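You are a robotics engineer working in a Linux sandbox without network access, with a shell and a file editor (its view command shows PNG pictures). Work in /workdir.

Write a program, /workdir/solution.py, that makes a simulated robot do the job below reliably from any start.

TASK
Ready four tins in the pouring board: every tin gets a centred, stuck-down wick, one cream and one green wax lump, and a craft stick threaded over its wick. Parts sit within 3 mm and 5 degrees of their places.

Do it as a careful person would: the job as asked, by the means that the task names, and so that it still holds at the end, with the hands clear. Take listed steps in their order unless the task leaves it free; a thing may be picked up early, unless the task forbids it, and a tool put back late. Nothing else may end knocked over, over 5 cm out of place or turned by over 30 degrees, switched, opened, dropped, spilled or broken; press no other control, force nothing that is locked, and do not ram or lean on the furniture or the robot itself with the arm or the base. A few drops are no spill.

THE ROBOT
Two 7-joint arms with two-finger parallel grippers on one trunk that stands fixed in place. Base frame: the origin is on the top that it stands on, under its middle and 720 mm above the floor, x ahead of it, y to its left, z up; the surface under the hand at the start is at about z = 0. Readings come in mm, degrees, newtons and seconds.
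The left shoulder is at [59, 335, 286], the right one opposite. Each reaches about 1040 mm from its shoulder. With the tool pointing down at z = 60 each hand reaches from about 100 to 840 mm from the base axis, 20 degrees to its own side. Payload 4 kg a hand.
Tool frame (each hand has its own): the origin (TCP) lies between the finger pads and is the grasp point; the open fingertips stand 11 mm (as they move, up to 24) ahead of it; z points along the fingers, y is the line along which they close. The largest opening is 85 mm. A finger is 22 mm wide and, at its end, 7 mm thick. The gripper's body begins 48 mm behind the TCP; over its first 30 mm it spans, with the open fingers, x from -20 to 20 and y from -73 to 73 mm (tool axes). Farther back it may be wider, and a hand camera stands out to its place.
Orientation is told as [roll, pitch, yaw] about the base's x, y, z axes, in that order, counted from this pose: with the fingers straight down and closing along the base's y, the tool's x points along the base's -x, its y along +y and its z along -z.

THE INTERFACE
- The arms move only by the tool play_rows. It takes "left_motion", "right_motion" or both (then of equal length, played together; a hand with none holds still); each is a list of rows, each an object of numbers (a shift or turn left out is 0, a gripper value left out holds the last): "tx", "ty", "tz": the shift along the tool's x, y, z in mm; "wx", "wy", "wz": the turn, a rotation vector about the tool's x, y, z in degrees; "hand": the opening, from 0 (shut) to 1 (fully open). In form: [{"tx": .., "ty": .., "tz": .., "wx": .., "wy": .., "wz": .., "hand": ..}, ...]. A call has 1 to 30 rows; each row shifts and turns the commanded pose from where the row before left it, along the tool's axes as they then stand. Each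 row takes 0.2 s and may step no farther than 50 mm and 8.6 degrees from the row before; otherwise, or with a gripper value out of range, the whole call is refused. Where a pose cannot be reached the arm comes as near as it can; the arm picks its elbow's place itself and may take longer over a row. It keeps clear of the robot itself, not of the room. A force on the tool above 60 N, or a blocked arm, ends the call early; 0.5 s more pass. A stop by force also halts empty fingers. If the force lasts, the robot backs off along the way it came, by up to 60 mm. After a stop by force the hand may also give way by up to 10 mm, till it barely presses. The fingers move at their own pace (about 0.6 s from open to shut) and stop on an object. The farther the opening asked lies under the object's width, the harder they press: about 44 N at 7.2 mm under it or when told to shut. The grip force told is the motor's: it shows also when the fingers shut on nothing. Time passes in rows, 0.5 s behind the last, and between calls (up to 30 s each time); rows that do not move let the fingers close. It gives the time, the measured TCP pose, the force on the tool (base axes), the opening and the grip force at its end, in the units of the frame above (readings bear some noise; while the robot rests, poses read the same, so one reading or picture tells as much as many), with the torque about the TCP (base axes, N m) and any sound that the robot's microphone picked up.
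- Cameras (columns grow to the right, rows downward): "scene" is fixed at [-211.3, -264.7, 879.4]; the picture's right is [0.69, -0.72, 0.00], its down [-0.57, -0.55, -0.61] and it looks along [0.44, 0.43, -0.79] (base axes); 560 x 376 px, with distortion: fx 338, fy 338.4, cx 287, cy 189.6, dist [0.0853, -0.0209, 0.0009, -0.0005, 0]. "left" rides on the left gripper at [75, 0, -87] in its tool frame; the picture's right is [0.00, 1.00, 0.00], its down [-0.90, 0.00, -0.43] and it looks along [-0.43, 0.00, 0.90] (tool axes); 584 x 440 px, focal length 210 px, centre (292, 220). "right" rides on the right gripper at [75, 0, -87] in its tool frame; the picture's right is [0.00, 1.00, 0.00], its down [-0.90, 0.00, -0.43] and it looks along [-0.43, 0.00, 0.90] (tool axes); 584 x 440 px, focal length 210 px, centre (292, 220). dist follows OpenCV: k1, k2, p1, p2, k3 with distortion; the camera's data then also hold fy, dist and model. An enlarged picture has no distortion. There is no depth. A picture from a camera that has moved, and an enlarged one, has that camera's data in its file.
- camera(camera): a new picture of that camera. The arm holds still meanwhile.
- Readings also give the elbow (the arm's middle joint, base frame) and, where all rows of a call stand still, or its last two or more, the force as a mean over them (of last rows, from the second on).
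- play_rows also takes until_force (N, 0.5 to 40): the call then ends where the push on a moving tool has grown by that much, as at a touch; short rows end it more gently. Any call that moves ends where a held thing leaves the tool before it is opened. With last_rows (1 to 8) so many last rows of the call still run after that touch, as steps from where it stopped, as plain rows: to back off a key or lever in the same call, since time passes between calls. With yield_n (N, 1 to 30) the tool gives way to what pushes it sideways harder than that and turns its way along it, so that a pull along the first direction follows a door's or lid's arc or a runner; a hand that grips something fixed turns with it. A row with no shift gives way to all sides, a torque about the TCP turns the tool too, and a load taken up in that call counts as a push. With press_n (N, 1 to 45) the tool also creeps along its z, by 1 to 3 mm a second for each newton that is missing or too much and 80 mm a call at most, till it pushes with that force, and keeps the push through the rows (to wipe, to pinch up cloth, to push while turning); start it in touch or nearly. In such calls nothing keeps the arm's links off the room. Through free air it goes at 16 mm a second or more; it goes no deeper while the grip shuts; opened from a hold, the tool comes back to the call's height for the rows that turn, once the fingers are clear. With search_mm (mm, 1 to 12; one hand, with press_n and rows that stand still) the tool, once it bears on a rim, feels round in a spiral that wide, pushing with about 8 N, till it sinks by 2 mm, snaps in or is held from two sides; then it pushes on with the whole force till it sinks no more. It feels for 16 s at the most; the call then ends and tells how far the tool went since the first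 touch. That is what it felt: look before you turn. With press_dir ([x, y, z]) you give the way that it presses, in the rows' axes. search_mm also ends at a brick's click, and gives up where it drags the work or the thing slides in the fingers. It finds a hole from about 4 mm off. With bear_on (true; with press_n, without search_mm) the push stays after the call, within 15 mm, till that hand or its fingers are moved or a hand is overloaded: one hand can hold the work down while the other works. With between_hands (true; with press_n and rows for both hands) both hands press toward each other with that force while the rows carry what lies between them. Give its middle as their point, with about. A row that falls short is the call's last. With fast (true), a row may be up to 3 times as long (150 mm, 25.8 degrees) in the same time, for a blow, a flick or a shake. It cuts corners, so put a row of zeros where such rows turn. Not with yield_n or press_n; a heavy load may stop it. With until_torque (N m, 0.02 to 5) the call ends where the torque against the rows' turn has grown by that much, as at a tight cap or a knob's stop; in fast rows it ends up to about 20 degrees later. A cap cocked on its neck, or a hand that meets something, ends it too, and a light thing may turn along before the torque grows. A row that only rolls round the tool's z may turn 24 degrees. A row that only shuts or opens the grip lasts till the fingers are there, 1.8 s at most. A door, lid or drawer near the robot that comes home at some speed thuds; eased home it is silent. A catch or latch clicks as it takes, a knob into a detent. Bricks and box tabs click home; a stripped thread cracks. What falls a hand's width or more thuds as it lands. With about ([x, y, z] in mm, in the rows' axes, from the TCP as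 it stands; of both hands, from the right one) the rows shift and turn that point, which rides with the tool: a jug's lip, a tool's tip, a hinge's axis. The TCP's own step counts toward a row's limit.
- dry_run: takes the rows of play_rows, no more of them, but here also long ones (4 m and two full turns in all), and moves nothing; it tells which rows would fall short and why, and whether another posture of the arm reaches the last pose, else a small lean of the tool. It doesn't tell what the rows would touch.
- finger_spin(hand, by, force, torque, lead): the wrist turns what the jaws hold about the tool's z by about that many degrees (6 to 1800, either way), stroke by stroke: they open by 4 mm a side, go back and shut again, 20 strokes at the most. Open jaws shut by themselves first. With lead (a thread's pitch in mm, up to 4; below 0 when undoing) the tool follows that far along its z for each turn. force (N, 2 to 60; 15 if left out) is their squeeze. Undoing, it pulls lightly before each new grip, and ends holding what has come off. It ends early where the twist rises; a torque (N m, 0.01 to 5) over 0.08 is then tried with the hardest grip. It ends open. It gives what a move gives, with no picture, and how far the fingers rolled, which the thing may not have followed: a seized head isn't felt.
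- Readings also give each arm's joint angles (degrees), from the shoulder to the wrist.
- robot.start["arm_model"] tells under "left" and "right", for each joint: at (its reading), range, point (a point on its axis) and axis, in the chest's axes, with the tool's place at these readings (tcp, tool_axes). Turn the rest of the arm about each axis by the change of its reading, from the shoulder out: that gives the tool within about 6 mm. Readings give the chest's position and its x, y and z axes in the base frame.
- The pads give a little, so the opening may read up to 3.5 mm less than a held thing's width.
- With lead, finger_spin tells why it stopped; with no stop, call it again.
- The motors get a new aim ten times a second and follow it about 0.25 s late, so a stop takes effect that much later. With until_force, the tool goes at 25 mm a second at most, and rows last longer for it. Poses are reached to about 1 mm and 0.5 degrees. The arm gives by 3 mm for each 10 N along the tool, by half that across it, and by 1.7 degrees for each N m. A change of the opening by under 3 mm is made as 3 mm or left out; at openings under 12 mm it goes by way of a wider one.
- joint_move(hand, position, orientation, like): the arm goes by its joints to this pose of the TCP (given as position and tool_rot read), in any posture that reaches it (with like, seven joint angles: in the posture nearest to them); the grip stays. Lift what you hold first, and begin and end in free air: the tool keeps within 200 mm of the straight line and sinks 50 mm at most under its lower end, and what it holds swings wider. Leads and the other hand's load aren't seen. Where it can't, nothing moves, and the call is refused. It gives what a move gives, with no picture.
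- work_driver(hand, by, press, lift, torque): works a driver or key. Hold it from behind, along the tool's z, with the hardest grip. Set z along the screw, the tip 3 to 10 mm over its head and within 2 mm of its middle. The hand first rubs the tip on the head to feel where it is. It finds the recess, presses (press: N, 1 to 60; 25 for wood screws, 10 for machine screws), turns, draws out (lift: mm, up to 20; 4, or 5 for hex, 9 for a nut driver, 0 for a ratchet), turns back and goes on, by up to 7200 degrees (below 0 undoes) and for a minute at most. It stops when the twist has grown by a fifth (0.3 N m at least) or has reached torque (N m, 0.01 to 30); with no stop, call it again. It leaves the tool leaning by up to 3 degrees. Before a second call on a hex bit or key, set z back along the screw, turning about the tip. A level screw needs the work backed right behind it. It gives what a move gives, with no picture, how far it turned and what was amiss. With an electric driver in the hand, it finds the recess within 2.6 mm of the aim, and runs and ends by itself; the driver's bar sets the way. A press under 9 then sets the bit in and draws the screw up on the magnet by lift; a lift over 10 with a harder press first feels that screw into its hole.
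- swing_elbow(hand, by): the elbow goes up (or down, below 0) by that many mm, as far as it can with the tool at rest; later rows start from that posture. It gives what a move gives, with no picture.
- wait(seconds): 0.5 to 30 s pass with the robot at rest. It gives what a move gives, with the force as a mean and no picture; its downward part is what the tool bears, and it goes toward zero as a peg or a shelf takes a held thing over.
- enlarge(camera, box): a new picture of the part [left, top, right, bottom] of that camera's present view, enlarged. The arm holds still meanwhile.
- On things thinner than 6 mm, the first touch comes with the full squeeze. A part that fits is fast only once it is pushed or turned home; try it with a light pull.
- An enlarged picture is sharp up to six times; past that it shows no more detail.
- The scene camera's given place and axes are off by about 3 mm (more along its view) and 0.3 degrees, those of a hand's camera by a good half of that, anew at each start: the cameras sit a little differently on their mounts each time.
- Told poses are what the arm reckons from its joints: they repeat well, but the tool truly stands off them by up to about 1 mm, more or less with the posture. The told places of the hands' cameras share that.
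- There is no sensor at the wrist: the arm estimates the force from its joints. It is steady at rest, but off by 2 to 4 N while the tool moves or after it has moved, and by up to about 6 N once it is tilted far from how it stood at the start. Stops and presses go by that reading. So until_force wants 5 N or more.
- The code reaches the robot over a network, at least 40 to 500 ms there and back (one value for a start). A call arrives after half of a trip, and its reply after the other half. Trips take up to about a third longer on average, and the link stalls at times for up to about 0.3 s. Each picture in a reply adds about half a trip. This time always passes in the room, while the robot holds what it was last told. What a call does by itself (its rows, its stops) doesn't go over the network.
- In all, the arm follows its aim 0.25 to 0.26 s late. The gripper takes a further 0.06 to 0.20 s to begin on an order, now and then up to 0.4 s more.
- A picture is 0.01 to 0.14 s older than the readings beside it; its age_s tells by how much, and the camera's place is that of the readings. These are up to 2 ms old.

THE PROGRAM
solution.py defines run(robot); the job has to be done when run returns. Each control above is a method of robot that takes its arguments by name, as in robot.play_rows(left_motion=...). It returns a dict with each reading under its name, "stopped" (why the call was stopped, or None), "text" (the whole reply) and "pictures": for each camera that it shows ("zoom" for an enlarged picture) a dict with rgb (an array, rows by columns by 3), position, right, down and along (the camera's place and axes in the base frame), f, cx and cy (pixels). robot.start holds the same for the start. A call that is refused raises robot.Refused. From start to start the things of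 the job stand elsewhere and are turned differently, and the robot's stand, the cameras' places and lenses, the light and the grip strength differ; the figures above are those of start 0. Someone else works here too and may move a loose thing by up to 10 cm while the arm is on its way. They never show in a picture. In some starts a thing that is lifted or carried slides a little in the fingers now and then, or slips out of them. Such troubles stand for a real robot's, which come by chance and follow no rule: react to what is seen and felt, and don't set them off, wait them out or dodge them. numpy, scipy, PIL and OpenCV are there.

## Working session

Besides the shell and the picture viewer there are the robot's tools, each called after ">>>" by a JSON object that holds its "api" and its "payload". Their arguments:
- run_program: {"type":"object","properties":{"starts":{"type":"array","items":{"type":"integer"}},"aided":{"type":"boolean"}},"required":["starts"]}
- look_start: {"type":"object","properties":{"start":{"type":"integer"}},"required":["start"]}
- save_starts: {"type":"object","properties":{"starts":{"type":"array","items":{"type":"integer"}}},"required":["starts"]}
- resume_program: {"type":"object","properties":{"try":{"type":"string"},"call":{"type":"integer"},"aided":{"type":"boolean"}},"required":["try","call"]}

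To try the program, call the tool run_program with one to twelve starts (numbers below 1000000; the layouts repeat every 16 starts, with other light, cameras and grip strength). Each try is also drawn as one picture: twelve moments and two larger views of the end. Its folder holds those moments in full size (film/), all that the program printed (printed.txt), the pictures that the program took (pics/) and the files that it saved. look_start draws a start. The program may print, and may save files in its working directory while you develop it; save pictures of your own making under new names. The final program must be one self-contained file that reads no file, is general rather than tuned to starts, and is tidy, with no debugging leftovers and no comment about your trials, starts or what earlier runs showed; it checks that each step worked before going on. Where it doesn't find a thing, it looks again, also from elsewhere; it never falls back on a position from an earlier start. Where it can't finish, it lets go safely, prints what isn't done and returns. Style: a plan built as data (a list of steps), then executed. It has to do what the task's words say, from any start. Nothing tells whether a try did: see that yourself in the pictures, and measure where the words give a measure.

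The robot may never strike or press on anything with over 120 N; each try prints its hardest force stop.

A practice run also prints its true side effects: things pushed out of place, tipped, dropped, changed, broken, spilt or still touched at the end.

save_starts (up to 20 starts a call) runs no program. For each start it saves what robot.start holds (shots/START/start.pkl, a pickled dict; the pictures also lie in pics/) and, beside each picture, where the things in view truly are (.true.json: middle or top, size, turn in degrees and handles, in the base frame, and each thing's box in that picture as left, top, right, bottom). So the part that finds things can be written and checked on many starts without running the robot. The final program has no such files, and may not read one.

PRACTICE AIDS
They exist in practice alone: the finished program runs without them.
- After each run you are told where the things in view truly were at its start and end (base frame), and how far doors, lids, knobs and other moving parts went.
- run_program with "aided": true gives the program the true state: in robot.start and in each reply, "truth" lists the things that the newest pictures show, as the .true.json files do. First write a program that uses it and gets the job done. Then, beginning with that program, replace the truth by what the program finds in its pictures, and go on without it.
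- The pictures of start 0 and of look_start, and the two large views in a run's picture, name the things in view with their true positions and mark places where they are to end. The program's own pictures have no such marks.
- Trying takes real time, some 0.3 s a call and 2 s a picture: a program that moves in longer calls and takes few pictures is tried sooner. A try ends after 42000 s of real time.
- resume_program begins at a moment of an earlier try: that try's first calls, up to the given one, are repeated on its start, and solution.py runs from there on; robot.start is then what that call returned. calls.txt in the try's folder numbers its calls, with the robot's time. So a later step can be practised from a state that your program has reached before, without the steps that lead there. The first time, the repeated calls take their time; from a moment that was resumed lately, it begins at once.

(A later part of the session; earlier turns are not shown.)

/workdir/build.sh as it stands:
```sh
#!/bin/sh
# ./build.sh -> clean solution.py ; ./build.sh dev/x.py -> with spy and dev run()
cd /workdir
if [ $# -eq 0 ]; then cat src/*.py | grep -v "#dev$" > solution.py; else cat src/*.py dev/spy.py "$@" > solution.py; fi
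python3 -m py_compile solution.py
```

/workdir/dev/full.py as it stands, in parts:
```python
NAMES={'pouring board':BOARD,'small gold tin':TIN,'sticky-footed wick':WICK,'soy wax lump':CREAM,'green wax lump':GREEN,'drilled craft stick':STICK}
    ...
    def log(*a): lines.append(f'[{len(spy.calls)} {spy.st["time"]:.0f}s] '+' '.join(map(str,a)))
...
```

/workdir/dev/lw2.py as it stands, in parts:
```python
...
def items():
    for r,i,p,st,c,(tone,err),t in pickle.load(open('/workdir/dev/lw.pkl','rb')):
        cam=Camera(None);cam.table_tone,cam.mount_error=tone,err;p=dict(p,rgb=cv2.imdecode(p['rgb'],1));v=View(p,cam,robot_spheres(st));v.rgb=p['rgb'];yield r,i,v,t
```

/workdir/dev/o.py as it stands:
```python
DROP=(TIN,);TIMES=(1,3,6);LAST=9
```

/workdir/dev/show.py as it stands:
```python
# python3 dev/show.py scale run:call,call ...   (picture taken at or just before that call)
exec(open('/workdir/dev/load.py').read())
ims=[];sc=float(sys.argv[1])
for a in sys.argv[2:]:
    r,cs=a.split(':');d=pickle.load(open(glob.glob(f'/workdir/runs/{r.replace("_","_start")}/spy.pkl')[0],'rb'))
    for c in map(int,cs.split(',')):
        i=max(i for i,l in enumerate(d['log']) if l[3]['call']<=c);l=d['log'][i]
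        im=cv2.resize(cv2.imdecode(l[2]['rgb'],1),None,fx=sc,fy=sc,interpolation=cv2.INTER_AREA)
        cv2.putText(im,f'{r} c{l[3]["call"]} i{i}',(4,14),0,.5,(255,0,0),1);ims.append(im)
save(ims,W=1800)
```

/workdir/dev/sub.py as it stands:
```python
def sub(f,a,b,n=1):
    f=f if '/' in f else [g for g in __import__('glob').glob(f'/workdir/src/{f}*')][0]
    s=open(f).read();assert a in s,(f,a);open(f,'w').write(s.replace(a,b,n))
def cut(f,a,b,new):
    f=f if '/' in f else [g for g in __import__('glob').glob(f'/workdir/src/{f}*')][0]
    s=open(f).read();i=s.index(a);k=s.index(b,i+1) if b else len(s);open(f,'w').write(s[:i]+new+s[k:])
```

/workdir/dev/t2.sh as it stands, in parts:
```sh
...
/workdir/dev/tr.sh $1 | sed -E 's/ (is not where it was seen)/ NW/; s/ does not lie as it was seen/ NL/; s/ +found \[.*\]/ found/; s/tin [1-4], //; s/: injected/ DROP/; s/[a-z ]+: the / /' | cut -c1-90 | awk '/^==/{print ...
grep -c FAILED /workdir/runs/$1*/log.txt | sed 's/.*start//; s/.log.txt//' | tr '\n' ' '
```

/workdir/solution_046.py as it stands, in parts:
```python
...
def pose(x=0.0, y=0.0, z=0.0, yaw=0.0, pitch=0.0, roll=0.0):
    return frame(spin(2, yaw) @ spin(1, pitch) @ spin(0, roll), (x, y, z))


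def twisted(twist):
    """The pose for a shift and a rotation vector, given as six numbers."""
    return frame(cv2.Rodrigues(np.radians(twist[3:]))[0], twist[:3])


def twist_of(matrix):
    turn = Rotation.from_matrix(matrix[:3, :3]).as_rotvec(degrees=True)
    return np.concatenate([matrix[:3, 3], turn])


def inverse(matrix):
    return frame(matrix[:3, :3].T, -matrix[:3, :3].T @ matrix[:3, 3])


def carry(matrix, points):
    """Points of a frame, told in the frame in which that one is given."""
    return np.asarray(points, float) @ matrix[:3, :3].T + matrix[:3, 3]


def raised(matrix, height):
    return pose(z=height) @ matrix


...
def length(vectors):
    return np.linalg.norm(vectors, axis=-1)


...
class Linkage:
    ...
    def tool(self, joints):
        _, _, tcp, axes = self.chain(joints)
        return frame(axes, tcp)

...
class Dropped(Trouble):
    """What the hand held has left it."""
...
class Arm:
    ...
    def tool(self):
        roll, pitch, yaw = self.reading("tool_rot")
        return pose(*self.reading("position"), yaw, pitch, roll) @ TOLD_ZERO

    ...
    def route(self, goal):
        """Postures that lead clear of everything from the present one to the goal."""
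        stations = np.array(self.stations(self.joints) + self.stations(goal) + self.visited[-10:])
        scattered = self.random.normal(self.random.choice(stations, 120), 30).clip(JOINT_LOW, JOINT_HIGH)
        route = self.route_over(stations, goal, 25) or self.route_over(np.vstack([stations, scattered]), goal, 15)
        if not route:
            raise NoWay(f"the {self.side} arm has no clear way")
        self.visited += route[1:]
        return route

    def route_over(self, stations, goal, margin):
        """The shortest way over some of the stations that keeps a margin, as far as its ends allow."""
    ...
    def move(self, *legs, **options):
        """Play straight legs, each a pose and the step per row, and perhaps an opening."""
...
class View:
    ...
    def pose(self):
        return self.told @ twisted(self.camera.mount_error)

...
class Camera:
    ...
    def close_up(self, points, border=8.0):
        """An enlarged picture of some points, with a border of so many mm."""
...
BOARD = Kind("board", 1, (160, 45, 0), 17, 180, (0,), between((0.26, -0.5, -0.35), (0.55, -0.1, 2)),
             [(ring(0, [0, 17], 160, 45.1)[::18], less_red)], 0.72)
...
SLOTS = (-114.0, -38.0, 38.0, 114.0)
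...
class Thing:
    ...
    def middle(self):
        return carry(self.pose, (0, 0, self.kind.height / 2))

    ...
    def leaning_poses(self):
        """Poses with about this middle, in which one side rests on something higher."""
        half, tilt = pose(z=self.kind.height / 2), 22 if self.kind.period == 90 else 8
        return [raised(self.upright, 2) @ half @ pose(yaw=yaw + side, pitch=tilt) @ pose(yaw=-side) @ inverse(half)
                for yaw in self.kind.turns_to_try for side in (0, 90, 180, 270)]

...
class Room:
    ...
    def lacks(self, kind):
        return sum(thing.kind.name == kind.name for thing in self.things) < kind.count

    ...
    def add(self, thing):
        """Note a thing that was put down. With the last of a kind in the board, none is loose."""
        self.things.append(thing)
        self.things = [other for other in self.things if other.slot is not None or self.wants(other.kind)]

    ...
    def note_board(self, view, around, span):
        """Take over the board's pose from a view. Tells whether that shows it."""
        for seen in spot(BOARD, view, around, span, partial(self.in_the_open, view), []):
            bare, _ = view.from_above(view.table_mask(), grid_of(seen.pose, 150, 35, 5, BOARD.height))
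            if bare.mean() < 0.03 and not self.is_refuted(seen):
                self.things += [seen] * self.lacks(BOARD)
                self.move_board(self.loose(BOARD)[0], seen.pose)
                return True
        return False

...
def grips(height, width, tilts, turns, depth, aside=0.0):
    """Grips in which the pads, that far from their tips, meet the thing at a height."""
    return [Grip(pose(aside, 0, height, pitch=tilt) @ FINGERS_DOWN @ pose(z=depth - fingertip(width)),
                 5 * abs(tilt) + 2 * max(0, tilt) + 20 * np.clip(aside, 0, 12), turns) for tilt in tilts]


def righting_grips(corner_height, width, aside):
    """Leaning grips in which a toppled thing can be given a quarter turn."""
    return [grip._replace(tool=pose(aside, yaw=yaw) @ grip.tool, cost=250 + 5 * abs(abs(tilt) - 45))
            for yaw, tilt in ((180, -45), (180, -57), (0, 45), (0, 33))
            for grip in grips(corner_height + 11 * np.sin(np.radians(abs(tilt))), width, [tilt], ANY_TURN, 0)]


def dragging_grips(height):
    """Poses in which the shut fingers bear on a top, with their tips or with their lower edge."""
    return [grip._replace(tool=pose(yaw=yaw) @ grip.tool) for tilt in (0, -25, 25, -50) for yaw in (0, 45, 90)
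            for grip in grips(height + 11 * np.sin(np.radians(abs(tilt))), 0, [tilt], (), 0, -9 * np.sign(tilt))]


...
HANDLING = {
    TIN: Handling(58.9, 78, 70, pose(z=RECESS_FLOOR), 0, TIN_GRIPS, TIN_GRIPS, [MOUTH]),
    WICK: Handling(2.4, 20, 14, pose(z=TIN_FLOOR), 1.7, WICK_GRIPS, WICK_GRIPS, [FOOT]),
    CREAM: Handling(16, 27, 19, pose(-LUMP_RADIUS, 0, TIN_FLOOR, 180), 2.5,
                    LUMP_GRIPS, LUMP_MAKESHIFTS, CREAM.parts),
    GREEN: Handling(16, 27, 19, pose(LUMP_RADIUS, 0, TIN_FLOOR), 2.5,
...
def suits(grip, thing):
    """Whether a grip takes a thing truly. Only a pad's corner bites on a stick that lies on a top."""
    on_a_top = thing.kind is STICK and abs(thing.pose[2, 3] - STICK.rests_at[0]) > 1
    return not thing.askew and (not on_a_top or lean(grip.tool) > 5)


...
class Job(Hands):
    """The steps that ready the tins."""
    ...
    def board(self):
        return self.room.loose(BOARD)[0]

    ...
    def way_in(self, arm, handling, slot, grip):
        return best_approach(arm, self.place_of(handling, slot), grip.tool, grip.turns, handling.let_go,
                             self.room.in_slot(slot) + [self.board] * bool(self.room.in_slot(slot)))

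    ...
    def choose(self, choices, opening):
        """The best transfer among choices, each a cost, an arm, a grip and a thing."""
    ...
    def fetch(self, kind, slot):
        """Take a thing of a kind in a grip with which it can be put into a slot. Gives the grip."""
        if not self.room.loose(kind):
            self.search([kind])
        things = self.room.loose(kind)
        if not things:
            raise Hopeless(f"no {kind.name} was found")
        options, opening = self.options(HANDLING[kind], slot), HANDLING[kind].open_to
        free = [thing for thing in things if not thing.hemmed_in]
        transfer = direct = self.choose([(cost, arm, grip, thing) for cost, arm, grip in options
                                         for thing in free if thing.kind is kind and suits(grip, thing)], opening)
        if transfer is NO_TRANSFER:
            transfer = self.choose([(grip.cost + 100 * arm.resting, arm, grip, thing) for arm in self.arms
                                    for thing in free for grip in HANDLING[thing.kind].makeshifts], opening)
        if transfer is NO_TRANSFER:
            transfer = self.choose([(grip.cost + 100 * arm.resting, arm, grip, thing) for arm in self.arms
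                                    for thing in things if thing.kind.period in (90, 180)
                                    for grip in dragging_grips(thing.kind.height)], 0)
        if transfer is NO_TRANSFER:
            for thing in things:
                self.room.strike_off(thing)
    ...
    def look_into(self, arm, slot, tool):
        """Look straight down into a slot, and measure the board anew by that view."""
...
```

```bash
cd /workdir
python3 - <<'E'
exec(open('dev/sub.py').read())
sub('30','''        route = self.route_over(stations, goal, 25) or self.route_over(np.vstack([stations, scattered]), goal, 15)
''','''        route = (self.route_over(stations, goal, 25)
                 or self.route_over(np.vstack([stations, scattered]), goal, 15))
''')
sub('50','''        return [raised(self.upright, 2) @ half @ pose(yaw=yaw + side, pitch=tilt) @ pose(yaw=-side) @ inverse(half)
''','''        middle = raised(self.upright, 2) @ half
        return [middle @ pose(yaw=yaw + side, pitch=tilt) @ pose(yaw=-side) @ inverse(half)
''')
sub('70','''    return [grip._replace(tool=pose(yaw=yaw) @ grip.tool) for tilt in (0, -25, 25, -50) for yaw in (0, 45, 90)
            for grip in grips(height + 11 * np.sin(np.radians(abs(tilt))), 0, [tilt], (), 0, -9 * np.sign(tilt))]
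''','''    return [grip._replace(tool=pose(yaw=yaw) @ grip.tool) for tilt in (0, -25, 25, -50) for yaw in (0, 45, 90)
            for grip in grips(height + corner_drop(tilt), 0, [tilt], (), 0, -9 * np.sign(tilt))]
''')
sub('70','corner_height + 11 * np.sin(np.radians(abs(tilt))), width','corner_height + corner_drop(tilt), width')
sub('70','''def righting_grips(''','''def corner_drop(tilt):
    """How far a leaning fingertip's lower corner stands under its middle."""
    return 11 * np.sin(np.radians(abs(tilt)))


def righting_grips(''')
sub('70','''        transfer = direct = self.choose([(cost, arm, grip, thing) for cost, arm, grip in options
                                         for thing in free if thing.kind is kind and suits(grip, thing)], opening)
''','''        transfer = direct = self.choose([(cost, arm, grip, thing) for cost, arm, grip in options
                                         for thing in free if thing.kind is kind and suits(grip, thing)],
                                        opening)
''')
sub('60','''                self.things += [seen] * self.lacks(BOARD)
''','''                if self.lacks(BOARD):  # its x is to point to the right of one who faces the leaflet
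                    self.things.append(Thing(BOARD, self.table @ pose(yaw=-90)))
''')
E
cat > dev/onboard.py <<'E'
PATIENCE=45
def before(job,spy,log,plan):
    global LAST
    seed=int(spy.start['pictures']['scene']['rgb'].astype(int).sum());rng=np.random.default_rng(seed)
    b=[t for t in spy.start['truth'] if t['name']=='pouring board'][0]
    layout=[-15,-30,48,174,30,31,-79,-37,-95,-90,-86,-5,-175,-18,-57,-55].index(b['yaw'])
    kinds,LAST=WHAT[layout%len(WHAT)];done=set();N={v:k for k,v in NAMES.items()};old=Job.come_over
    def come_over(self,arm,handling,slot,grip):
        if self.holder and self.held.kind in kinds and (self.held.kind,slot) not in done and (self.held.kind,slot) not in globals().get('SPARE',()):
            kind=self.held.kind;done.add((kind,slot))
            ap=self.way_in(arm,handling,slot,grip);self.look_into(arm,slot,ap.start);a=arm.aim;tw=twist_of(inverse(a)@ap.start)
            s=rng.uniform(-.5,1.2);w=HANDLING[kind].open_to;trail=arm.trail
            arm.load_width=0
            with suppress(Trouble):
                if 0<s<1: arm.move((a@twisted(tw*max(0,s-.3)),12),(a@twisted(tw*min(1,s+.1)),10,w))
                elif s>=1: arm.move((ap.start,15))
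            trail=arm.trail
            with suppress(Trouble): arm.grip(w)
            p=arm.tool[:3,3];arm.move((raised(a,10),15));arm.camera.close_up(carry(self.board.pose,[(SLOTS[slot]+x,y,20) for x in(-75,75) for y in(-75,75)]))
            B=inverse(self.board.pose)
            T=[(np.int32(np.round(carry(B,t['centre'])-(SLOTS[slot],0,0))).tolist(),t['tilt']) for t in spy.truth if t['name']==N[kind] and length((t['centre']-p)[:2])<150 and not any(length(o.middle-t['centre'])<5 for o in self.room.things)]
            arm.trail=trail
            log('DROP',kind.name,slot,round(s,2),T);raise Dropped('injected')
        return old(self,arm,handling,slot,grip)
    Job.come_over=come_over
E
echo 'WHAT=[((TIN,),9),((WICK,),13),((CREAM,GREEN),25),((STICK,),29)]' > dev/o.py
./build.sh dev/full.py dev/onboard.py dev/o.py; grep -n "#dev" src/*.py | cut -c1-170; cat dev/tr.sh dev/lg.sh
```

```text
src/50_things.py:320:    thing.trials = sorted(round(100 * t[0]) for t in trials)[-2:]  #dev
src/60_room.py:218:        self.supports = (support, last_support, apart(at, last))  #dev
src/70_job.py:241:        self.slide = (now - self.as_seen)[:3, 3]  #dev
src/70_job.py:256:        print("let go", twist_of(thing.pose if slot is None else inverse(self.place_of(HANDLING[thing.kind], slot)) @ thing.pose))  #dev
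src/70_job.py:429:            self.supports = (edge_support, support)  #dev
src/70_job.py:451:            print("pressed", (arm.tool - home)[:3, 3], arm.reading("contact_force"))  #dev
src/70_job.py:518:            print("blocked:", self.height_over(at))  #dev
src/70_job.py:553:        print("inspected", twist_of(inverse(place) @ thing.pose)[[0, 1, 5]], round(thing.support, 2))  #dev
src/70_job.py:614:                if not isinstance(trouble, Trouble): print(traceback.format_exc())  #dev
#!/bin/sh
# dev/tr.sh 027 : troubles of all tries of a run
for d in /workdir/runs/$1*; do echo "== $(basename $d) $(tail -1 $d/log.txt | cut -d']' -f1)]"; grep -E '!!|found|Error' $d/log.txt | grep -v 'better grip' | sed -E 's/ [0-9]+s\]/]/; s/!! //' | awk '{k=$0; sub(/^\[[0-9]+\] +/,"",k); if(k==p) printf " %s",$1; else printf "%s%s",(NR>1?"\n":""),substr($0,1,170); p=k} END{print ""}'; done
#!/bin/sh
# dev/lg.sh 038_start109 [from to]: short log
grep -vE 'measure 1 False.*] $| board \[| hold | pressed \[|inspected|pressed home$' /workdir/runs/$1/log.txt | sed -E 's/ [0-9]+s\]/]/; s/ +/ /g; s/\. / /g; s/-0 /0 /g; s/\[([0-9]+), ([0-9]+, ){8,}([0-9]+)\]/[\1..\3]/; s/tin [1-4], [a-z ]+: //' | uniq | awk -v a=${2:-0} -v b=${3:-99999} '{n=substr($1,2)+0; if(n>=a&&n<=b) print substr($0,1,120)}'
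```

>>> {"api": "run_program", "payload": {"starts": [224,225,226,227,228,229,230,231], "aided": true}}

```text
start 224: the program ran to its end; ended at 1371 s after 756 calls; force stops 1, the hardest at 60 N; side effects: none; picture: runs/050_start224/film.png
truly, at the start (base frame, mm): pouring board middle [521.0, 112.0, 9.0], turned -15.0 degrees; small gold tin middle [133.0, 421.0, 20.0], turned -128.0 degrees; sticky-footed wick middle [101.0, -23.0, 37.0], turned 15.0 degrees; soy wax lump middle [375.0, 516.0, 15.0], turned -88.0 degrees; green wax lump middle [336.0, 650.0, 9.0], turned 132.0 degrees; drilled craft stick middle [431.0, -57.0, 15.0], turned -60.0 degrees; small gold tin middle [166.0, 244.0, 20.0], turned 22.0 degrees; sticky-footed wick middle [113.0, -68.0, 37.0], turned 15.0 degrees; soy wax lump middle [434.0, 355.0, 9.0], turned -87.0 degrees; drilled craft stick middle [455.0, -99.0, 15.0], turned -60.0 degrees; small gold tin middle [287.0, 152.0, 20.0], turned -23.0 degrees; sticky-footed wick middle [125.0, -112.0, 37.0], turned 15.0 degrees; soy wax lump middle [479.0, 350.0, 9.0], turned -80.0 degrees; drilled craft stick middle [479.0, -140.0, 15.0], turned -60.0 degrees; small gold tin middle [328.0, 254.0, 20.0], turned -51.0 degrees; sticky-footed wick middle [136.0, -157.0, 37.0], turned 15.0 degrees
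truly, at the end (base frame, mm): pouring board middle [596.0, -63.0, 9.0], turned -47.0 degrees; small gold tin middle [519.0, 21.0, 33.0], turned -120.0 degrees; sticky-footed wick middle [101.0, -23.0, 37.0], turned 15.0 degrees; soy wax lump middle [375.0, 516.0, 15.0], turned -88.0 degrees; green wax lump middle [336.0, 650.0, 9.0], turned 132.0 degrees; drilled craft stick middle [435.0, -51.0, 15.0], turned -62.0 degrees; small gold tin middle [623.0, -91.0, 28.0], turned -39.0 degrees; sticky-footed wick middle [113.0, -68.0, 37.0], turned 15.0 degrees; soy wax lump middle [434.0, 355.0, 9.0], turned -87.0 degrees; drilled craft stick middle [458.0, -93.0, 15.0], turned -62.0 degrees; sticky-footed wick middle [125.0, -112.0, 37.0], turned 15.0 degrees; soy wax lump middle [479.0, 350.0, 9.0], turned -80.0 degrees; drilled craft stick middle [480.0, -136.0, 15.0], turned -62.0 degrees; small gold tin middle [674.0, -147.0, 28.0], turned -115.0 degrees; sticky-footed wick middle [136.0, -157.0, 37.0], turned 15.0 degrees; soy wax lump middle [377.0, 387.0, 9.0], turned -105.0 degrees

start 225: the program ran to its end; ended at 7436 s after 3213 calls; force stops 0; side effects: none; picture: runs/050_start225/film.png
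truly, at the start (base frame, mm): pouring board middle [393.0, 220.0, 9.0], turned -30.0 degrees; small gold tin middle [798.0, 402.0, 20.0], turned -14.0 degrees; sticky-footed wick middle [205.0, 207.0, 37.0], turned -72.0 degrees; soy wax lump middle [424.0, 455.0, 9.0], turned -88.0 degrees; green wax lump middle [600.0, 423.0, 9.0], turned -163.0 degrees; drilled craft stick middle [324.0, 69.0, 15.0], turned -129.0 degrees; small gold tin middle [612.0, 534.0, 20.0], turned -9.0 degrees; sticky-footed wick middle [162.0, 193.0, 37.0], turned -72.0 degrees; soy wax lump middle [587.0, 687.0, 9.0], turned -123.0 degrees; green wax lump middle [713.0, 527.0, 15.0], turned 174.0 degrees; drilled craft stick middle [294.0, 32.0, 15.0], turned -129.0 degrees; small gold tin middle [616.0, 307.0, 20.0], turned -87.0 degrees; sticky-footed wick middle [118.0, 179.0, 37.0], turned -72.0 degrees; soy wax lump middle [493.0, 536.0, 9.0], turned -170.0 degrees; green wax lump middle [767.0, 513.0, 15.0], turned -26.0 degrees; drilled craft stick middle [263.0, -5.0, 15.0], turned -129.0 degrees
truly, at the end (base frame, mm): pouring board middle [393.0, 220.0, 9.0], turned -30.0 degrees; small gold tin middle [294.0, 277.0, 28.0], turned -164.0 degrees; sticky-footed wick middle [483.0, 95.0, 4.0], turned -72.0 degrees; soy wax lump middle [424.0, 455.0, 9.0], turned -88.0 degrees; green wax lump middle [600.0, 423.0, 9.0], turned -163.0 degrees; drilled craft stick middle [324.0, 69.0, 15.0], turned -129.0 degrees; small gold tin middle [360.0, 239.0, 28.0], turned -99.0 degrees; soy wax lump middle [587.0, 687.0, 9.0], turned -123.0 degrees; drilled craft stick middle [294.0, 32.0, 15.0], turned -129.0 degrees; small gold tin middle [425.0, 201.0, 29.0], turned -132.0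 degrees; soy wax lump middle [493.0, 536.0, 9.0], turned -170.0 degrees; green wax lump middle [767.0, 513.0, 15.0], turned -26.0 degrees; drilled craft stick middle [263.0, -5.0, 15.0], turned -129.0 degrees; small gold tin middle [492.0, 163.0, 28.0], turned -78.0 degrees; sticky-footed wick middle [426.0, 200.0, 46.0], turned -123.0 degrees; soy wax lump middle [497.0, 632.0, 9.0], turned 68.0 degrees

start 226: the program ran to its end; ended at 8139 s after 3429 calls; force stops 0; side effects: pour dye is still touched; pour dye is still touched; picture: runs/050_start226/film.png
truly, at the start (base frame, mm): pouring board middle [271.0, 374.0, 9.0], turned 48.0 degrees; small gold tin middle [433.0, 253.0, 20.0], turned -30.0 degrees; sticky-footed wick middle [260.0, 180.0, 37.0], turned -51.0 degrees; soy wax lump middle [684.0, 699.0, 9.0], turned 23.0 degrees; green wax lump middle [354.0, 330.0, 9.0], turned -104.0 degrees; drilled craft stick middle [390.0, 50.0, 15.0], turned -136.0 degrees; small gold tin middle [584.0, 748.0, 20.0], turned -122.0 degrees; sticky-footed wick middle [224.0, 151.0, 37.0], turned -51.0 degrees; soy wax lump middle [606.0, 453.0, 9.0], turned 139.0 degrees; green wax lump middle [584.0, 581.0, 9.0], turned -132.0 degrees; drilled craft stick middle [355.0, 17.0, 15.0], turned -136.0 degrees; small gold tin middle [412.0, 141.0, 20.0], turned -169.0 degrees; sticky-footed wick middle [188.0, 122.0, 37.0], turned -51.0 degrees; soy wax lump middle [516.0, 461.0, 9.0], turned 77.0 degrees; green wax lump middle [702.0, 358.0, 9.0], turned 99.0 degrees; drilled craft stick middle [321.0, -16.0, 15.0], turned -136.0 degrees
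truly, at the end (base frame, mm): pouring board middle [272.0, 374.0, 9.0], turned 48.0 degrees; small gold tin middle [348.0, 459.0, 28.0], turned 3.0 degrees; sticky-footed wick middle [349.0, 459.0, 45.0], turned -65.0 degrees; soy wax lump middle [286.0, 357.0, 25.0], turned -157.0 degrees; green wax lump middle [338.0, 471.0, 19.0], turned 107.0 degrees; drilled craft stick middle [390.0, 50.0, 15.0], turned -136.0 degrees; small gold tin middle [196.0, 290.0, 28.0], turned 91.0 degrees; sticky-footed wick middle [298.0, 402.0, 44.0], turned -3.0 degrees; soy wax lump middle [361.0, 471.0, 19.0], turned 137.0 degrees; green wax lump middle [337.0, 446.0, 30.0], turned 138.0 degrees; drilled craft stick middle [355.0, 17.0, 15.0], turned -136.0 degrees; small gold tin middle [297.0, 402.0, 28.0], turned -165.0 degrees; sticky-footed wick middle [247.0, 346.0, 44.0], turned -15.0 degrees; soy wax lump middle [309.0, 416.0, 19.0], turned -129.0 degrees; green wax lump middle [702.0, 358.0, 9.0], turned 99.0 degrees; drilled craft stick middle [321.0, -16.0, 15.0], turned -136.0 degrees

start 227: the program ran to its end; ended at 2093 s after 1301 calls; force stops 0; side effects: none; picture: runs/050_start227/film.png
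truly, at the start (base frame, mm): pouring board middle [254.0, 109.0, 9.0], turned 174.0 degrees; small gold tin middle [30.0, 541.0, 20.0], turned -79.0 degrees; sticky-footed wick middle [139.0, 0.0, 37.0], turned 14.0 degrees; soy wax lump middle [466.0, 509.0, 9.0], turned 116.0 degrees; green wax lump middle [434.0, 345.0, 9.0], turned -66.0 degrees; drilled craft stick middle [372.0, -20.0, 15.0], turned -115.0 degrees; small gold tin middle [371.0, 277.0, 20.0], turned -82.0 degrees; sticky-footed wick middle [151.0, -45.0, 37.0], turned 14.0 degrees; green wax lump middle [286.0, 296.0, 9.0], turned -4.0 degrees; drilled craft stick middle [352.0, -63.0, 15.0], turned -115.0 degrees; small gold tin middle [376.0, 419.0, 20.0], turned -18.0 degrees; sticky-footed wick middle [162.0, -89.0, 37.0], turned 14.0 degrees; soy wax lump middle [474.0, 277.0, 9.0], turned -70.0 degrees; drilled craft stick middle [332.0, -107.0, 15.0], turned -115.0 degrees; small gold tin middle [400.0, 712.0, 20.0], turned -26.0 degrees; sticky-footed wick middle [173.0, -134.0, 37.0], turned 14.0 degrees
truly, at the end (base frame, mm): pouring board middle [253.0, 109.0, 9.0], turned 174.0 degrees; small gold tin middle [367.0, 96.0, 28.0], turned -101.0 degrees; sticky-footed wick middle [291.0, 104.0, 45.0], turned 61.0 degrees; soy wax lump middle [198.0, 114.0, 19.0], turned 174.0 degrees; green wax lump middle [232.0, 111.0, 19.0], turned -7.0 degrees; drilled craft stick middle [309.0, 31.0, 13.0], turned 155.0 degrees; small gold tin middle [140.0, 121.0, 28.0], turned -89.0 degrees; sticky-footed wick middle [139.0, 121.0, 44.0], turned 53.0 degrees; soy wax lump middle [349.0, 98.0, 20.0], turned 174.0 degrees; drilled craft stick middle [139.0, 122.0, 49.0], turned -8.0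 degrees; small gold tin middle [215.0, 113.0, 28.0], turned -55.0 degrees; sticky-footed wick middle [215.0, 112.0, 44.0], turned 18.0 degrees; soy wax lump middle [123.0, 123.0, 19.0], turned 83.0 degrees; green wax lump middle [383.0, 94.0, 20.0], turned -7.0 degrees; drilled craft stick middle [216.0, 113.0, 49.0], turned -6.0 degrees; small gold tin middle [291.0, 104.0, 28.0], turned -63.0 degrees

start 228: the program ran to its end; ended at 504 s after 319 calls; force stops 0; side effects: none; picture: runs/050_start228/film.png
truly, at the start (base frame, mm): pouring board middle [268.0, 118.0, 9.0], turned 30.0 degrees; small gold tin middle [127.0, 478.0, 20.0], turned 42.0 degrees; sticky-footed wick middle [240.0, -114.0, 37.0], turned 5.0 degrees; soy wax lump middle [501.0, 192.0, 9.0], turned 107.0 degrees; green wax lump middle [303.0, 642.0, 9.0], turned -104.0 degrees; drilled craft stick middle [469.0, -144.0, 15.0], turned -119.0 degrees; small gold tin middle [461.0, 376.0, 20.0], turned 91.0 degrees; sticky-footed wick middle [244.0, -159.0, 37.0], turned 5.0 degrees; soy wax lump middle [154.0, 672.0, 9.0], turned -15.0 degrees; green wax lump middle [458.0, 446.0, 9.0], turned -68.0 degrees; drilled craft stick middle [445.0, -186.0, 15.0], turned -119.0 degrees; small gold tin middle [271.0, 369.0, 20.0], turned 113.0 degrees; sticky-footed wick middle [247.0, -205.0, 37.0], turned 5.0 degrees; soy wax lump middle [376.0, 551.0, 15.0], turned -92.0 degrees; green wax lump middle [450.0, 311.0, 9.0], turned 58.0 degrees; drilled craft stick middle [422.0, -228.0, 15.0], turned -119.0 degrees
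truly, at the end (base frame, mm): pouring board middle [268.0, 118.0, 9.0], turned 29.0 degrees; small gold tin middle [301.0, 137.0, 28.0], turned 56.0 degrees; sticky-footed wick middle [240.0, -114.0, 37.0], turned 5.0 degrees; soy wax lump middle [501.0, 192.0, 9.0], turned 107.0 degrees; drilled craft stick middle [469.0, -144.0, 15.0], turned -119.0 degrees; small gold tin middle [183.0, 46.0, 37.0], turned 48.0 degrees; sticky-footed wick middle [244.0, -159.0, 37.0], turned 5.0 degrees; soy wax lump middle [154.0, 672.0, 9.0], turned -15.0 degrees; green wax lump middle [458.0, 446.0, 9.0], turned -68.0 degrees; drilled craft stick middle [445.0, -186.0, 15.0], turned -119.0 degrees; small gold tin middle [367.0, 174.0, 28.0], turned 83.0 degrees; sticky-footed wick middle [247.0, -205.0, 37.0], turned 5.0 degrees; soy wax lump middle [376.0, 551.0, 15.0], turned -92.0 degrees; green wax lump middle [450.0, 311.0, 9.0], turned 58.0 degrees; drilled craft stick middle [422.0, -228.0, 15.0], turned -119.0 degrees; small gold tin middle [234.0, 99.0, 28.0], turned 124.0 degrees

start 229: the program ran to its end; ended at 1250 s after 863 calls; force stops 0; side effects: none; picture: runs/050_start229/film.png
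truly, at the start (base frame, mm): pouring board middle [456.0, 387.0, 9.0], turned 31.0 degrees; small gold tin middle [471.0, 594.0, 20.0], turned -48.0 degrees; sticky-footed wick middle [235.0, 251.0, 37.0], turned -17.0 degrees; soy wax lump middle [798.0, 645.0, 15.0], turned -51.0 degrees; green wax lump middle [803.0, 564.0, 15.0], turned -123.0 degrees; drilled craft stick middle [439.0, 107.0, 15.0], turned -138.0 degrees; small gold tin middle [627.0, 533.0, 20.0], turned -112.0 degrees; sticky-footed wick middle [221.0, 208.0, 37.0], turned -17.0 degrees; soy wax lump middle [691.0, 321.0, 9.0], turned -59.0 degrees; green wax lump middle [575.0, 598.0, 9.0], turned -115.0 degrees; drilled craft stick middle [403.0, 75.0, 15.0], turned -138.0 degrees; small gold tin middle [748.0, 525.0, 20.0], turned -33.0 degrees; sticky-footed wick middle [208.0, 164.0, 37.0], turned -17.0 degrees; soy wax lump middle [941.0, 661.0, 9.0], turned 117.0 degrees; green wax lump middle [681.0, 444.0, 9.0], turned 75.0 degrees; drilled craft stick middle [367.0, 43.0, 15.0], turned -138.0 degrees
truly, at the end (base frame, mm): pouring board middle [456.0, 387.0, 9.0], turned 31.0 degrees; small gold tin middle [489.0, 407.0, 28.0], turned -63.0 degrees; sticky-footed wick middle [554.0, 445.0, 45.0], turned -77.0 degrees; soy wax lump middle [798.0, 645.0, 15.0], turned -51.0 degrees; green wax lump middle [803.0, 564.0, 15.0], turned -123.0 degrees; drilled craft stick middle [439.0, 107.0, 15.0], turned -138.0 degrees; small gold tin middle [554.0, 446.0, 28.0], turned -127.0 degrees; sticky-footed wick middle [489.0, 406.0, 45.0], turned -61.0 degrees; soy wax lump middle [691.0, 321.0, 9.0], turned -59.0 degrees; green wax lump middle [575.0, 598.0, 9.0], turned -115.0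 degrees; drilled craft stick middle [403.0, 75.0, 15.0], turned -138.0 degrees; small gold tin middle [423.0, 368.0, 28.0], turned -108.0 degrees; sticky-footed wick middle [443.0, 401.0, 51.0], turned 172.0 degrees; soy wax lump middle [941.0, 661.0, 9.0], turned 117.0 degrees; green wax lump middle [681.0, 444.0, 9.0], turned 75.0 degrees; drilled craft stick middle [367.0, 43.0, 15.0], turned -138.0 degrees

start 230: the program ran to its end; ended at 3289 s after 1820 calls; force stops 0; side effects: none; picture: runs/050_start230/film.png
truly, at the start (base frame, mm): pouring board middle [270.0, 11.0, 9.0], turned -79.0 degrees; small gold tin middle [351.0, 556.0, 20.0], turned -33.0 degrees; soy wax lump middle [160.0, 120.0, 9.0], turned 53.0 degrees; green wax lump middle [168.0, 382.0, 9.0], turned 41.0 degrees; drilled craft stick middle [357.0, -262.0, 15.0], turned -53.0 degrees; small gold tin middle [543.0, -42.0, 20.0], turned -69.0 degrees; sticky-footed wick middle [193.0, -271.0, 37.0], turned 29.0 degrees; soy wax lump middle [441.0, -7.0, 9.0], turned -113.0 degrees; green wax lump middle [249.0, 298.0, 9.0], turned -172.0 degrees; drilled craft stick middle [386.0, -301.0, 15.0], turned -53.0 degrees; small gold tin middle [375.0, 284.0, 20.0], turned 117.0 degrees; sticky-footed wick middle [215.0, -312.0, 37.0], turned 29.0 degrees; soy wax lump middle [488.0, 370.0, 9.0], turned 19.0 degrees; green wax lump middle [286.0, 356.0, 15.0], turned 175.0 degrees; drilled craft stick middle [415.0, -339.0, 15.0], turned -53.0 degrees; small gold tin middle [571.0, 60.0, 20.0], turned 164.0 degrees
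truly, at the end (base frame, mm): pouring board middle [270.0, 10.0, 9.0], turned -79.0 degrees; small gold tin middle [292.0, -102.0, 28.0], turned -97.0 degrees; sticky-footed wick middle [263.0, 47.0, 45.0], turned 59.0 degrees; green wax lump middle [168.0, 382.0, 9.0], turned 41.0 degrees; drilled craft stick middle [357.0, -262.0, 15.0], turned -53.0 degrees; small gold tin middle [277.0, -27.0, 28.0], turned -43.0 degrees; green wax lump middle [262.0, 127.0, 20.0], turned -11.0 degrees; drilled craft stick middle [386.0, -301.0, 15.0], turned -53.0 degrees; small gold tin middle [263.0, 48.0, 28.0], turned 128.0 degrees; sticky-footed wick middle [248.0, 122.0, 44.0], turned 40.0 degrees; soy wax lump middle [259.0, 64.0, 20.0], turned 11.0 degrees; green wax lump middle [251.0, 105.0, 19.0], turned 13.0 degrees; drilled craft stick middle [415.0, -339.0, 15.0], turned -53.0 degrees; small gold tin middle [248.0, 122.0, 28.0], turned 175.0 degrees; green wax lump middle [266.0, 31.0, 20.0], turned -169.0 degrees; drilled craft stick middle [443.0, -378.0, 15.0], turned -53.0 degrees

start 231: the program ran to its end; ended at 2828 s after 1549 calls; force stops 0; side effects: none; picture: runs/050_start231/film.png
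truly, at the start (base frame, mm): pouring board middle [514.0, 52.0, 9.0], turned -37.0 degrees; small gold tin middle [400.0, 418.0, 20.0], turned 170.0 degrees; sticky-footed wick middle [204.0, 274.0, 37.0], turned -59.0 degrees; soy wax lump middle [464.0, 347.0, 9.0], turned 37.0 degrees; green wax lump middle [699.0, 423.0, 9.0], turned -132.0 degrees; drilled craft stick middle [280.0, 136.0, 15.0], turned -140.0 degrees; small gold tin middle [657.0, 239.0, 20.0], turned -72.0 degrees; sticky-footed wick middle [164.0, 250.0, 37.0], turned -59.0 degrees; soy wax lump middle [687.0, 488.0, 9.0], turned 38.0 degrees; green wax lump middle [643.0, 433.0, 9.0], turned -175.0 degrees; drilled craft stick middle [243.0, 105.0, 15.0], turned -140.0 degrees; small gold tin middle [535.0, 363.0, 20.0], turned -139.0 degrees; sticky-footed wick middle [125.0, 226.0, 37.0], turned -59.0 degrees; soy wax lump middle [510.0, 479.0, 9.0], turned -49.0 degrees; green wax lump middle [529.0, 172.0, 9.0], turned -151.0 degrees; drilled craft stick middle [206.0, 74.0, 15.0], turned -140.0 degrees
truly, at the end (base frame, mm): pouring board middle [514.0, 53.0, 9.0], turned -37.0 degrees; small gold tin middle [484.0, 77.0, 28.0], turned 133.0 degrees; sticky-footed wick middle [606.0, -15.0, 45.0], turned 9.0 degrees; drilled craft stick middle [424.0, 123.0, 49.0], turned 143.0 degrees; small gold tin middle [605.0, -16.0, 28.0], turned -139.0 degrees; drilled craft stick middle [607.0, -16.0, 49.0], turned -49.0 degrees; small gold tin middle [545.0, 31.0, 28.0], turned 138.0 degrees; drilled craft stick middle [526.0, 133.0, 27.0], turned -37.0 degrees; small gold tin middle [423.0, 123.0, 28.0], turned 96.0 degrees; sticky-footed wick middle [423.0, 123.0, 45.0], turned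 35.0 degrees; drilled craft stick middle [544.0, 31.0, 49.0], turned -38.0 degrees
```

```bash
cd /workdir; ls -la runs/050*/spy.pkl | awk '{print $5,$9}'; grep -E "DROP|FAILED" runs/050*/log.txt | sed -E 's/runs.050_start//; s/.log.txt//; s/ [0-9]+s\]/]/' | cut -c1-130
```

```text
75337473 runs/050_start224/spy.pkl
434191838 runs/050_start225/spy.pkl
494112194 runs/050_start226/spy.pkl
149255821 runs/050_start227/spy.pkl
35919408 runs/050_start228/spy.pkl
70512422 runs/050_start229/spy.pkl
287640337 runs/050_start230/spy.pkl
209021666 runs/050_start231/spy.pkl
224:[83] DROP tin 0 0.6 [([-39, -8, 37], 0)]
224:[140] FAILED tin 1, pressed home
224:[166] DROP tin 1 -0.04 [([0, 0, 33], 6)]
224:[328] FAILED tin 2, set in
224:[328] FAILED tin 2, pressed home
224:[357] DROP tin 2 0.66 [([13, 5, 38], 156), ([-76, 0, 28], 0)]
224:[571] DROP tin 3 -0.31 [([-76, 1, 28], 0), ([4, -175, 30], 90)]
225:[200] DROP wick 0 0.09 [([-26, 64, 4], 95)]
225:[240] DROP wick 1 0.94 [([-102, 64, 4], 95), ([-12, 6, 38], 49)]
225:[1701] FAILED tin 3, wick
225:[3127] FAILED tin 4, wick
226:[331] DROP cream lump 0 -0.2 [([65, -1, 20], 7)]
226:[372] DROP cream lump 1 0.63 [([42, 21, 25], 90), ([-12, -1, 20], 7)]
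226:[552] FAILED tin 2, cream lump
226:[606] DROP cream lump 2 0.51 [([-34, 22, 25], 90), ([-93, -1, 19], 0)]
226:[1791] FAILED tin 3, cream lump
226:[3170] FAILED tin 4, cream lump
226:[3191] DROP green lump 0 0.85 [([-3, -17, 19], 90)]
226:[3366] FAILED tin 1, green lump
226:[3366] FAILED tin 2, green lump
226:[3366] FAILED tin 3, green lump
226:[3366] FAILED tin 4, green lump
226:[3366] FAILED tin 1, contents checked
226:[3366] FAILED tin 2, contents checked
226:[3366] FAILED tin 3, contents checked
226:[3366] FAILED tin 4, contents checked
227:[554] DROP stick 0 0.85 [([11, -60, 13], 17)]
227:[594] DROP stick 1 1.04 [([-65, -60, 13], 17)]
227:[928] DROP stick 2 0.97 [([27, -70, 13], 168)]
227:[1163] FAILED tin 3, stick
227:[1301] FAILED tin 4, stick
228:[69] DROP tin 0 0.06 [([-21, -76, 20], 0)]
228:[129] DROP tin 1 -0.07 [([-97, -76, 20], 0), ([-76, 0, 28], 0)]
228:[208] DROP tin 2 -0.42 [([-76, 1, 28], 0), ([71, 21, 37], 0)]
228:[319] FAILED tin 4, set in
228:[319] FAILED tin 4, pressed home
229:[199] DROP wick 0 0.47 []
229:[239] DROP wick 1 0.34 [([-29, -99, 4], 95)]
229:[312] DROP wick 2 0.71 [([-35, -19, 51], 0)]
229:[558] FAILED tin 3, wick
229:[862] FAILED tin 4, wick
230:[329] DROP cream lump 0 0.39 [([61, -35, 25], 90)]
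230:[374] DROP cream lump 1 -0.16 [([-15, -35, 25], 90)]
230:[725] DROP cream lump 2 0.58 [([48, -26, 25], 90)]
230:[1147] FAILED tin 3, cream lump
230:[1720] FAILED tin 4, cream lump
230:[1739] DROP green lump 0 -0.47 [([-145, -33, 9], 0)]
230:[1781] DROP green lump 1 0.1 [([-78, 14, 20], 90)]
230:[1808] FAILED tin 3, green lump
230:[1808] FAILED tin 4, green lump
230:[1820] FAILED tin 3, contents checked
230:[1820] FAILED tin 4, contents checked
231:[522] DROP stick 0 0.2 [([2, -59, 31], 32)]
231:[561] DROP stick 1 -0.0 [([0, 61, 30], 31)]
231:[658] DROP stick 2 -0.12 [([1, -70, 27], 28)]
231:[1054] FAILED tin 3, stick
231:[1381] DROP stick 3 1.06 [([-75, -70, 27], 28)]
231:[1532] FAILED tin 4, stick
```

```bash
cd /workdir; python3 dev/show.py 0.5 050_224:83,166,357 050_228:208 050_225:240 050_229:312 050_226:331,372,606,3191 050_230:329,374,725,1781 050_227:554,594,928 050_231:522,561,658,1381 2>&1 | tail -3
```

```text
(no output)
```

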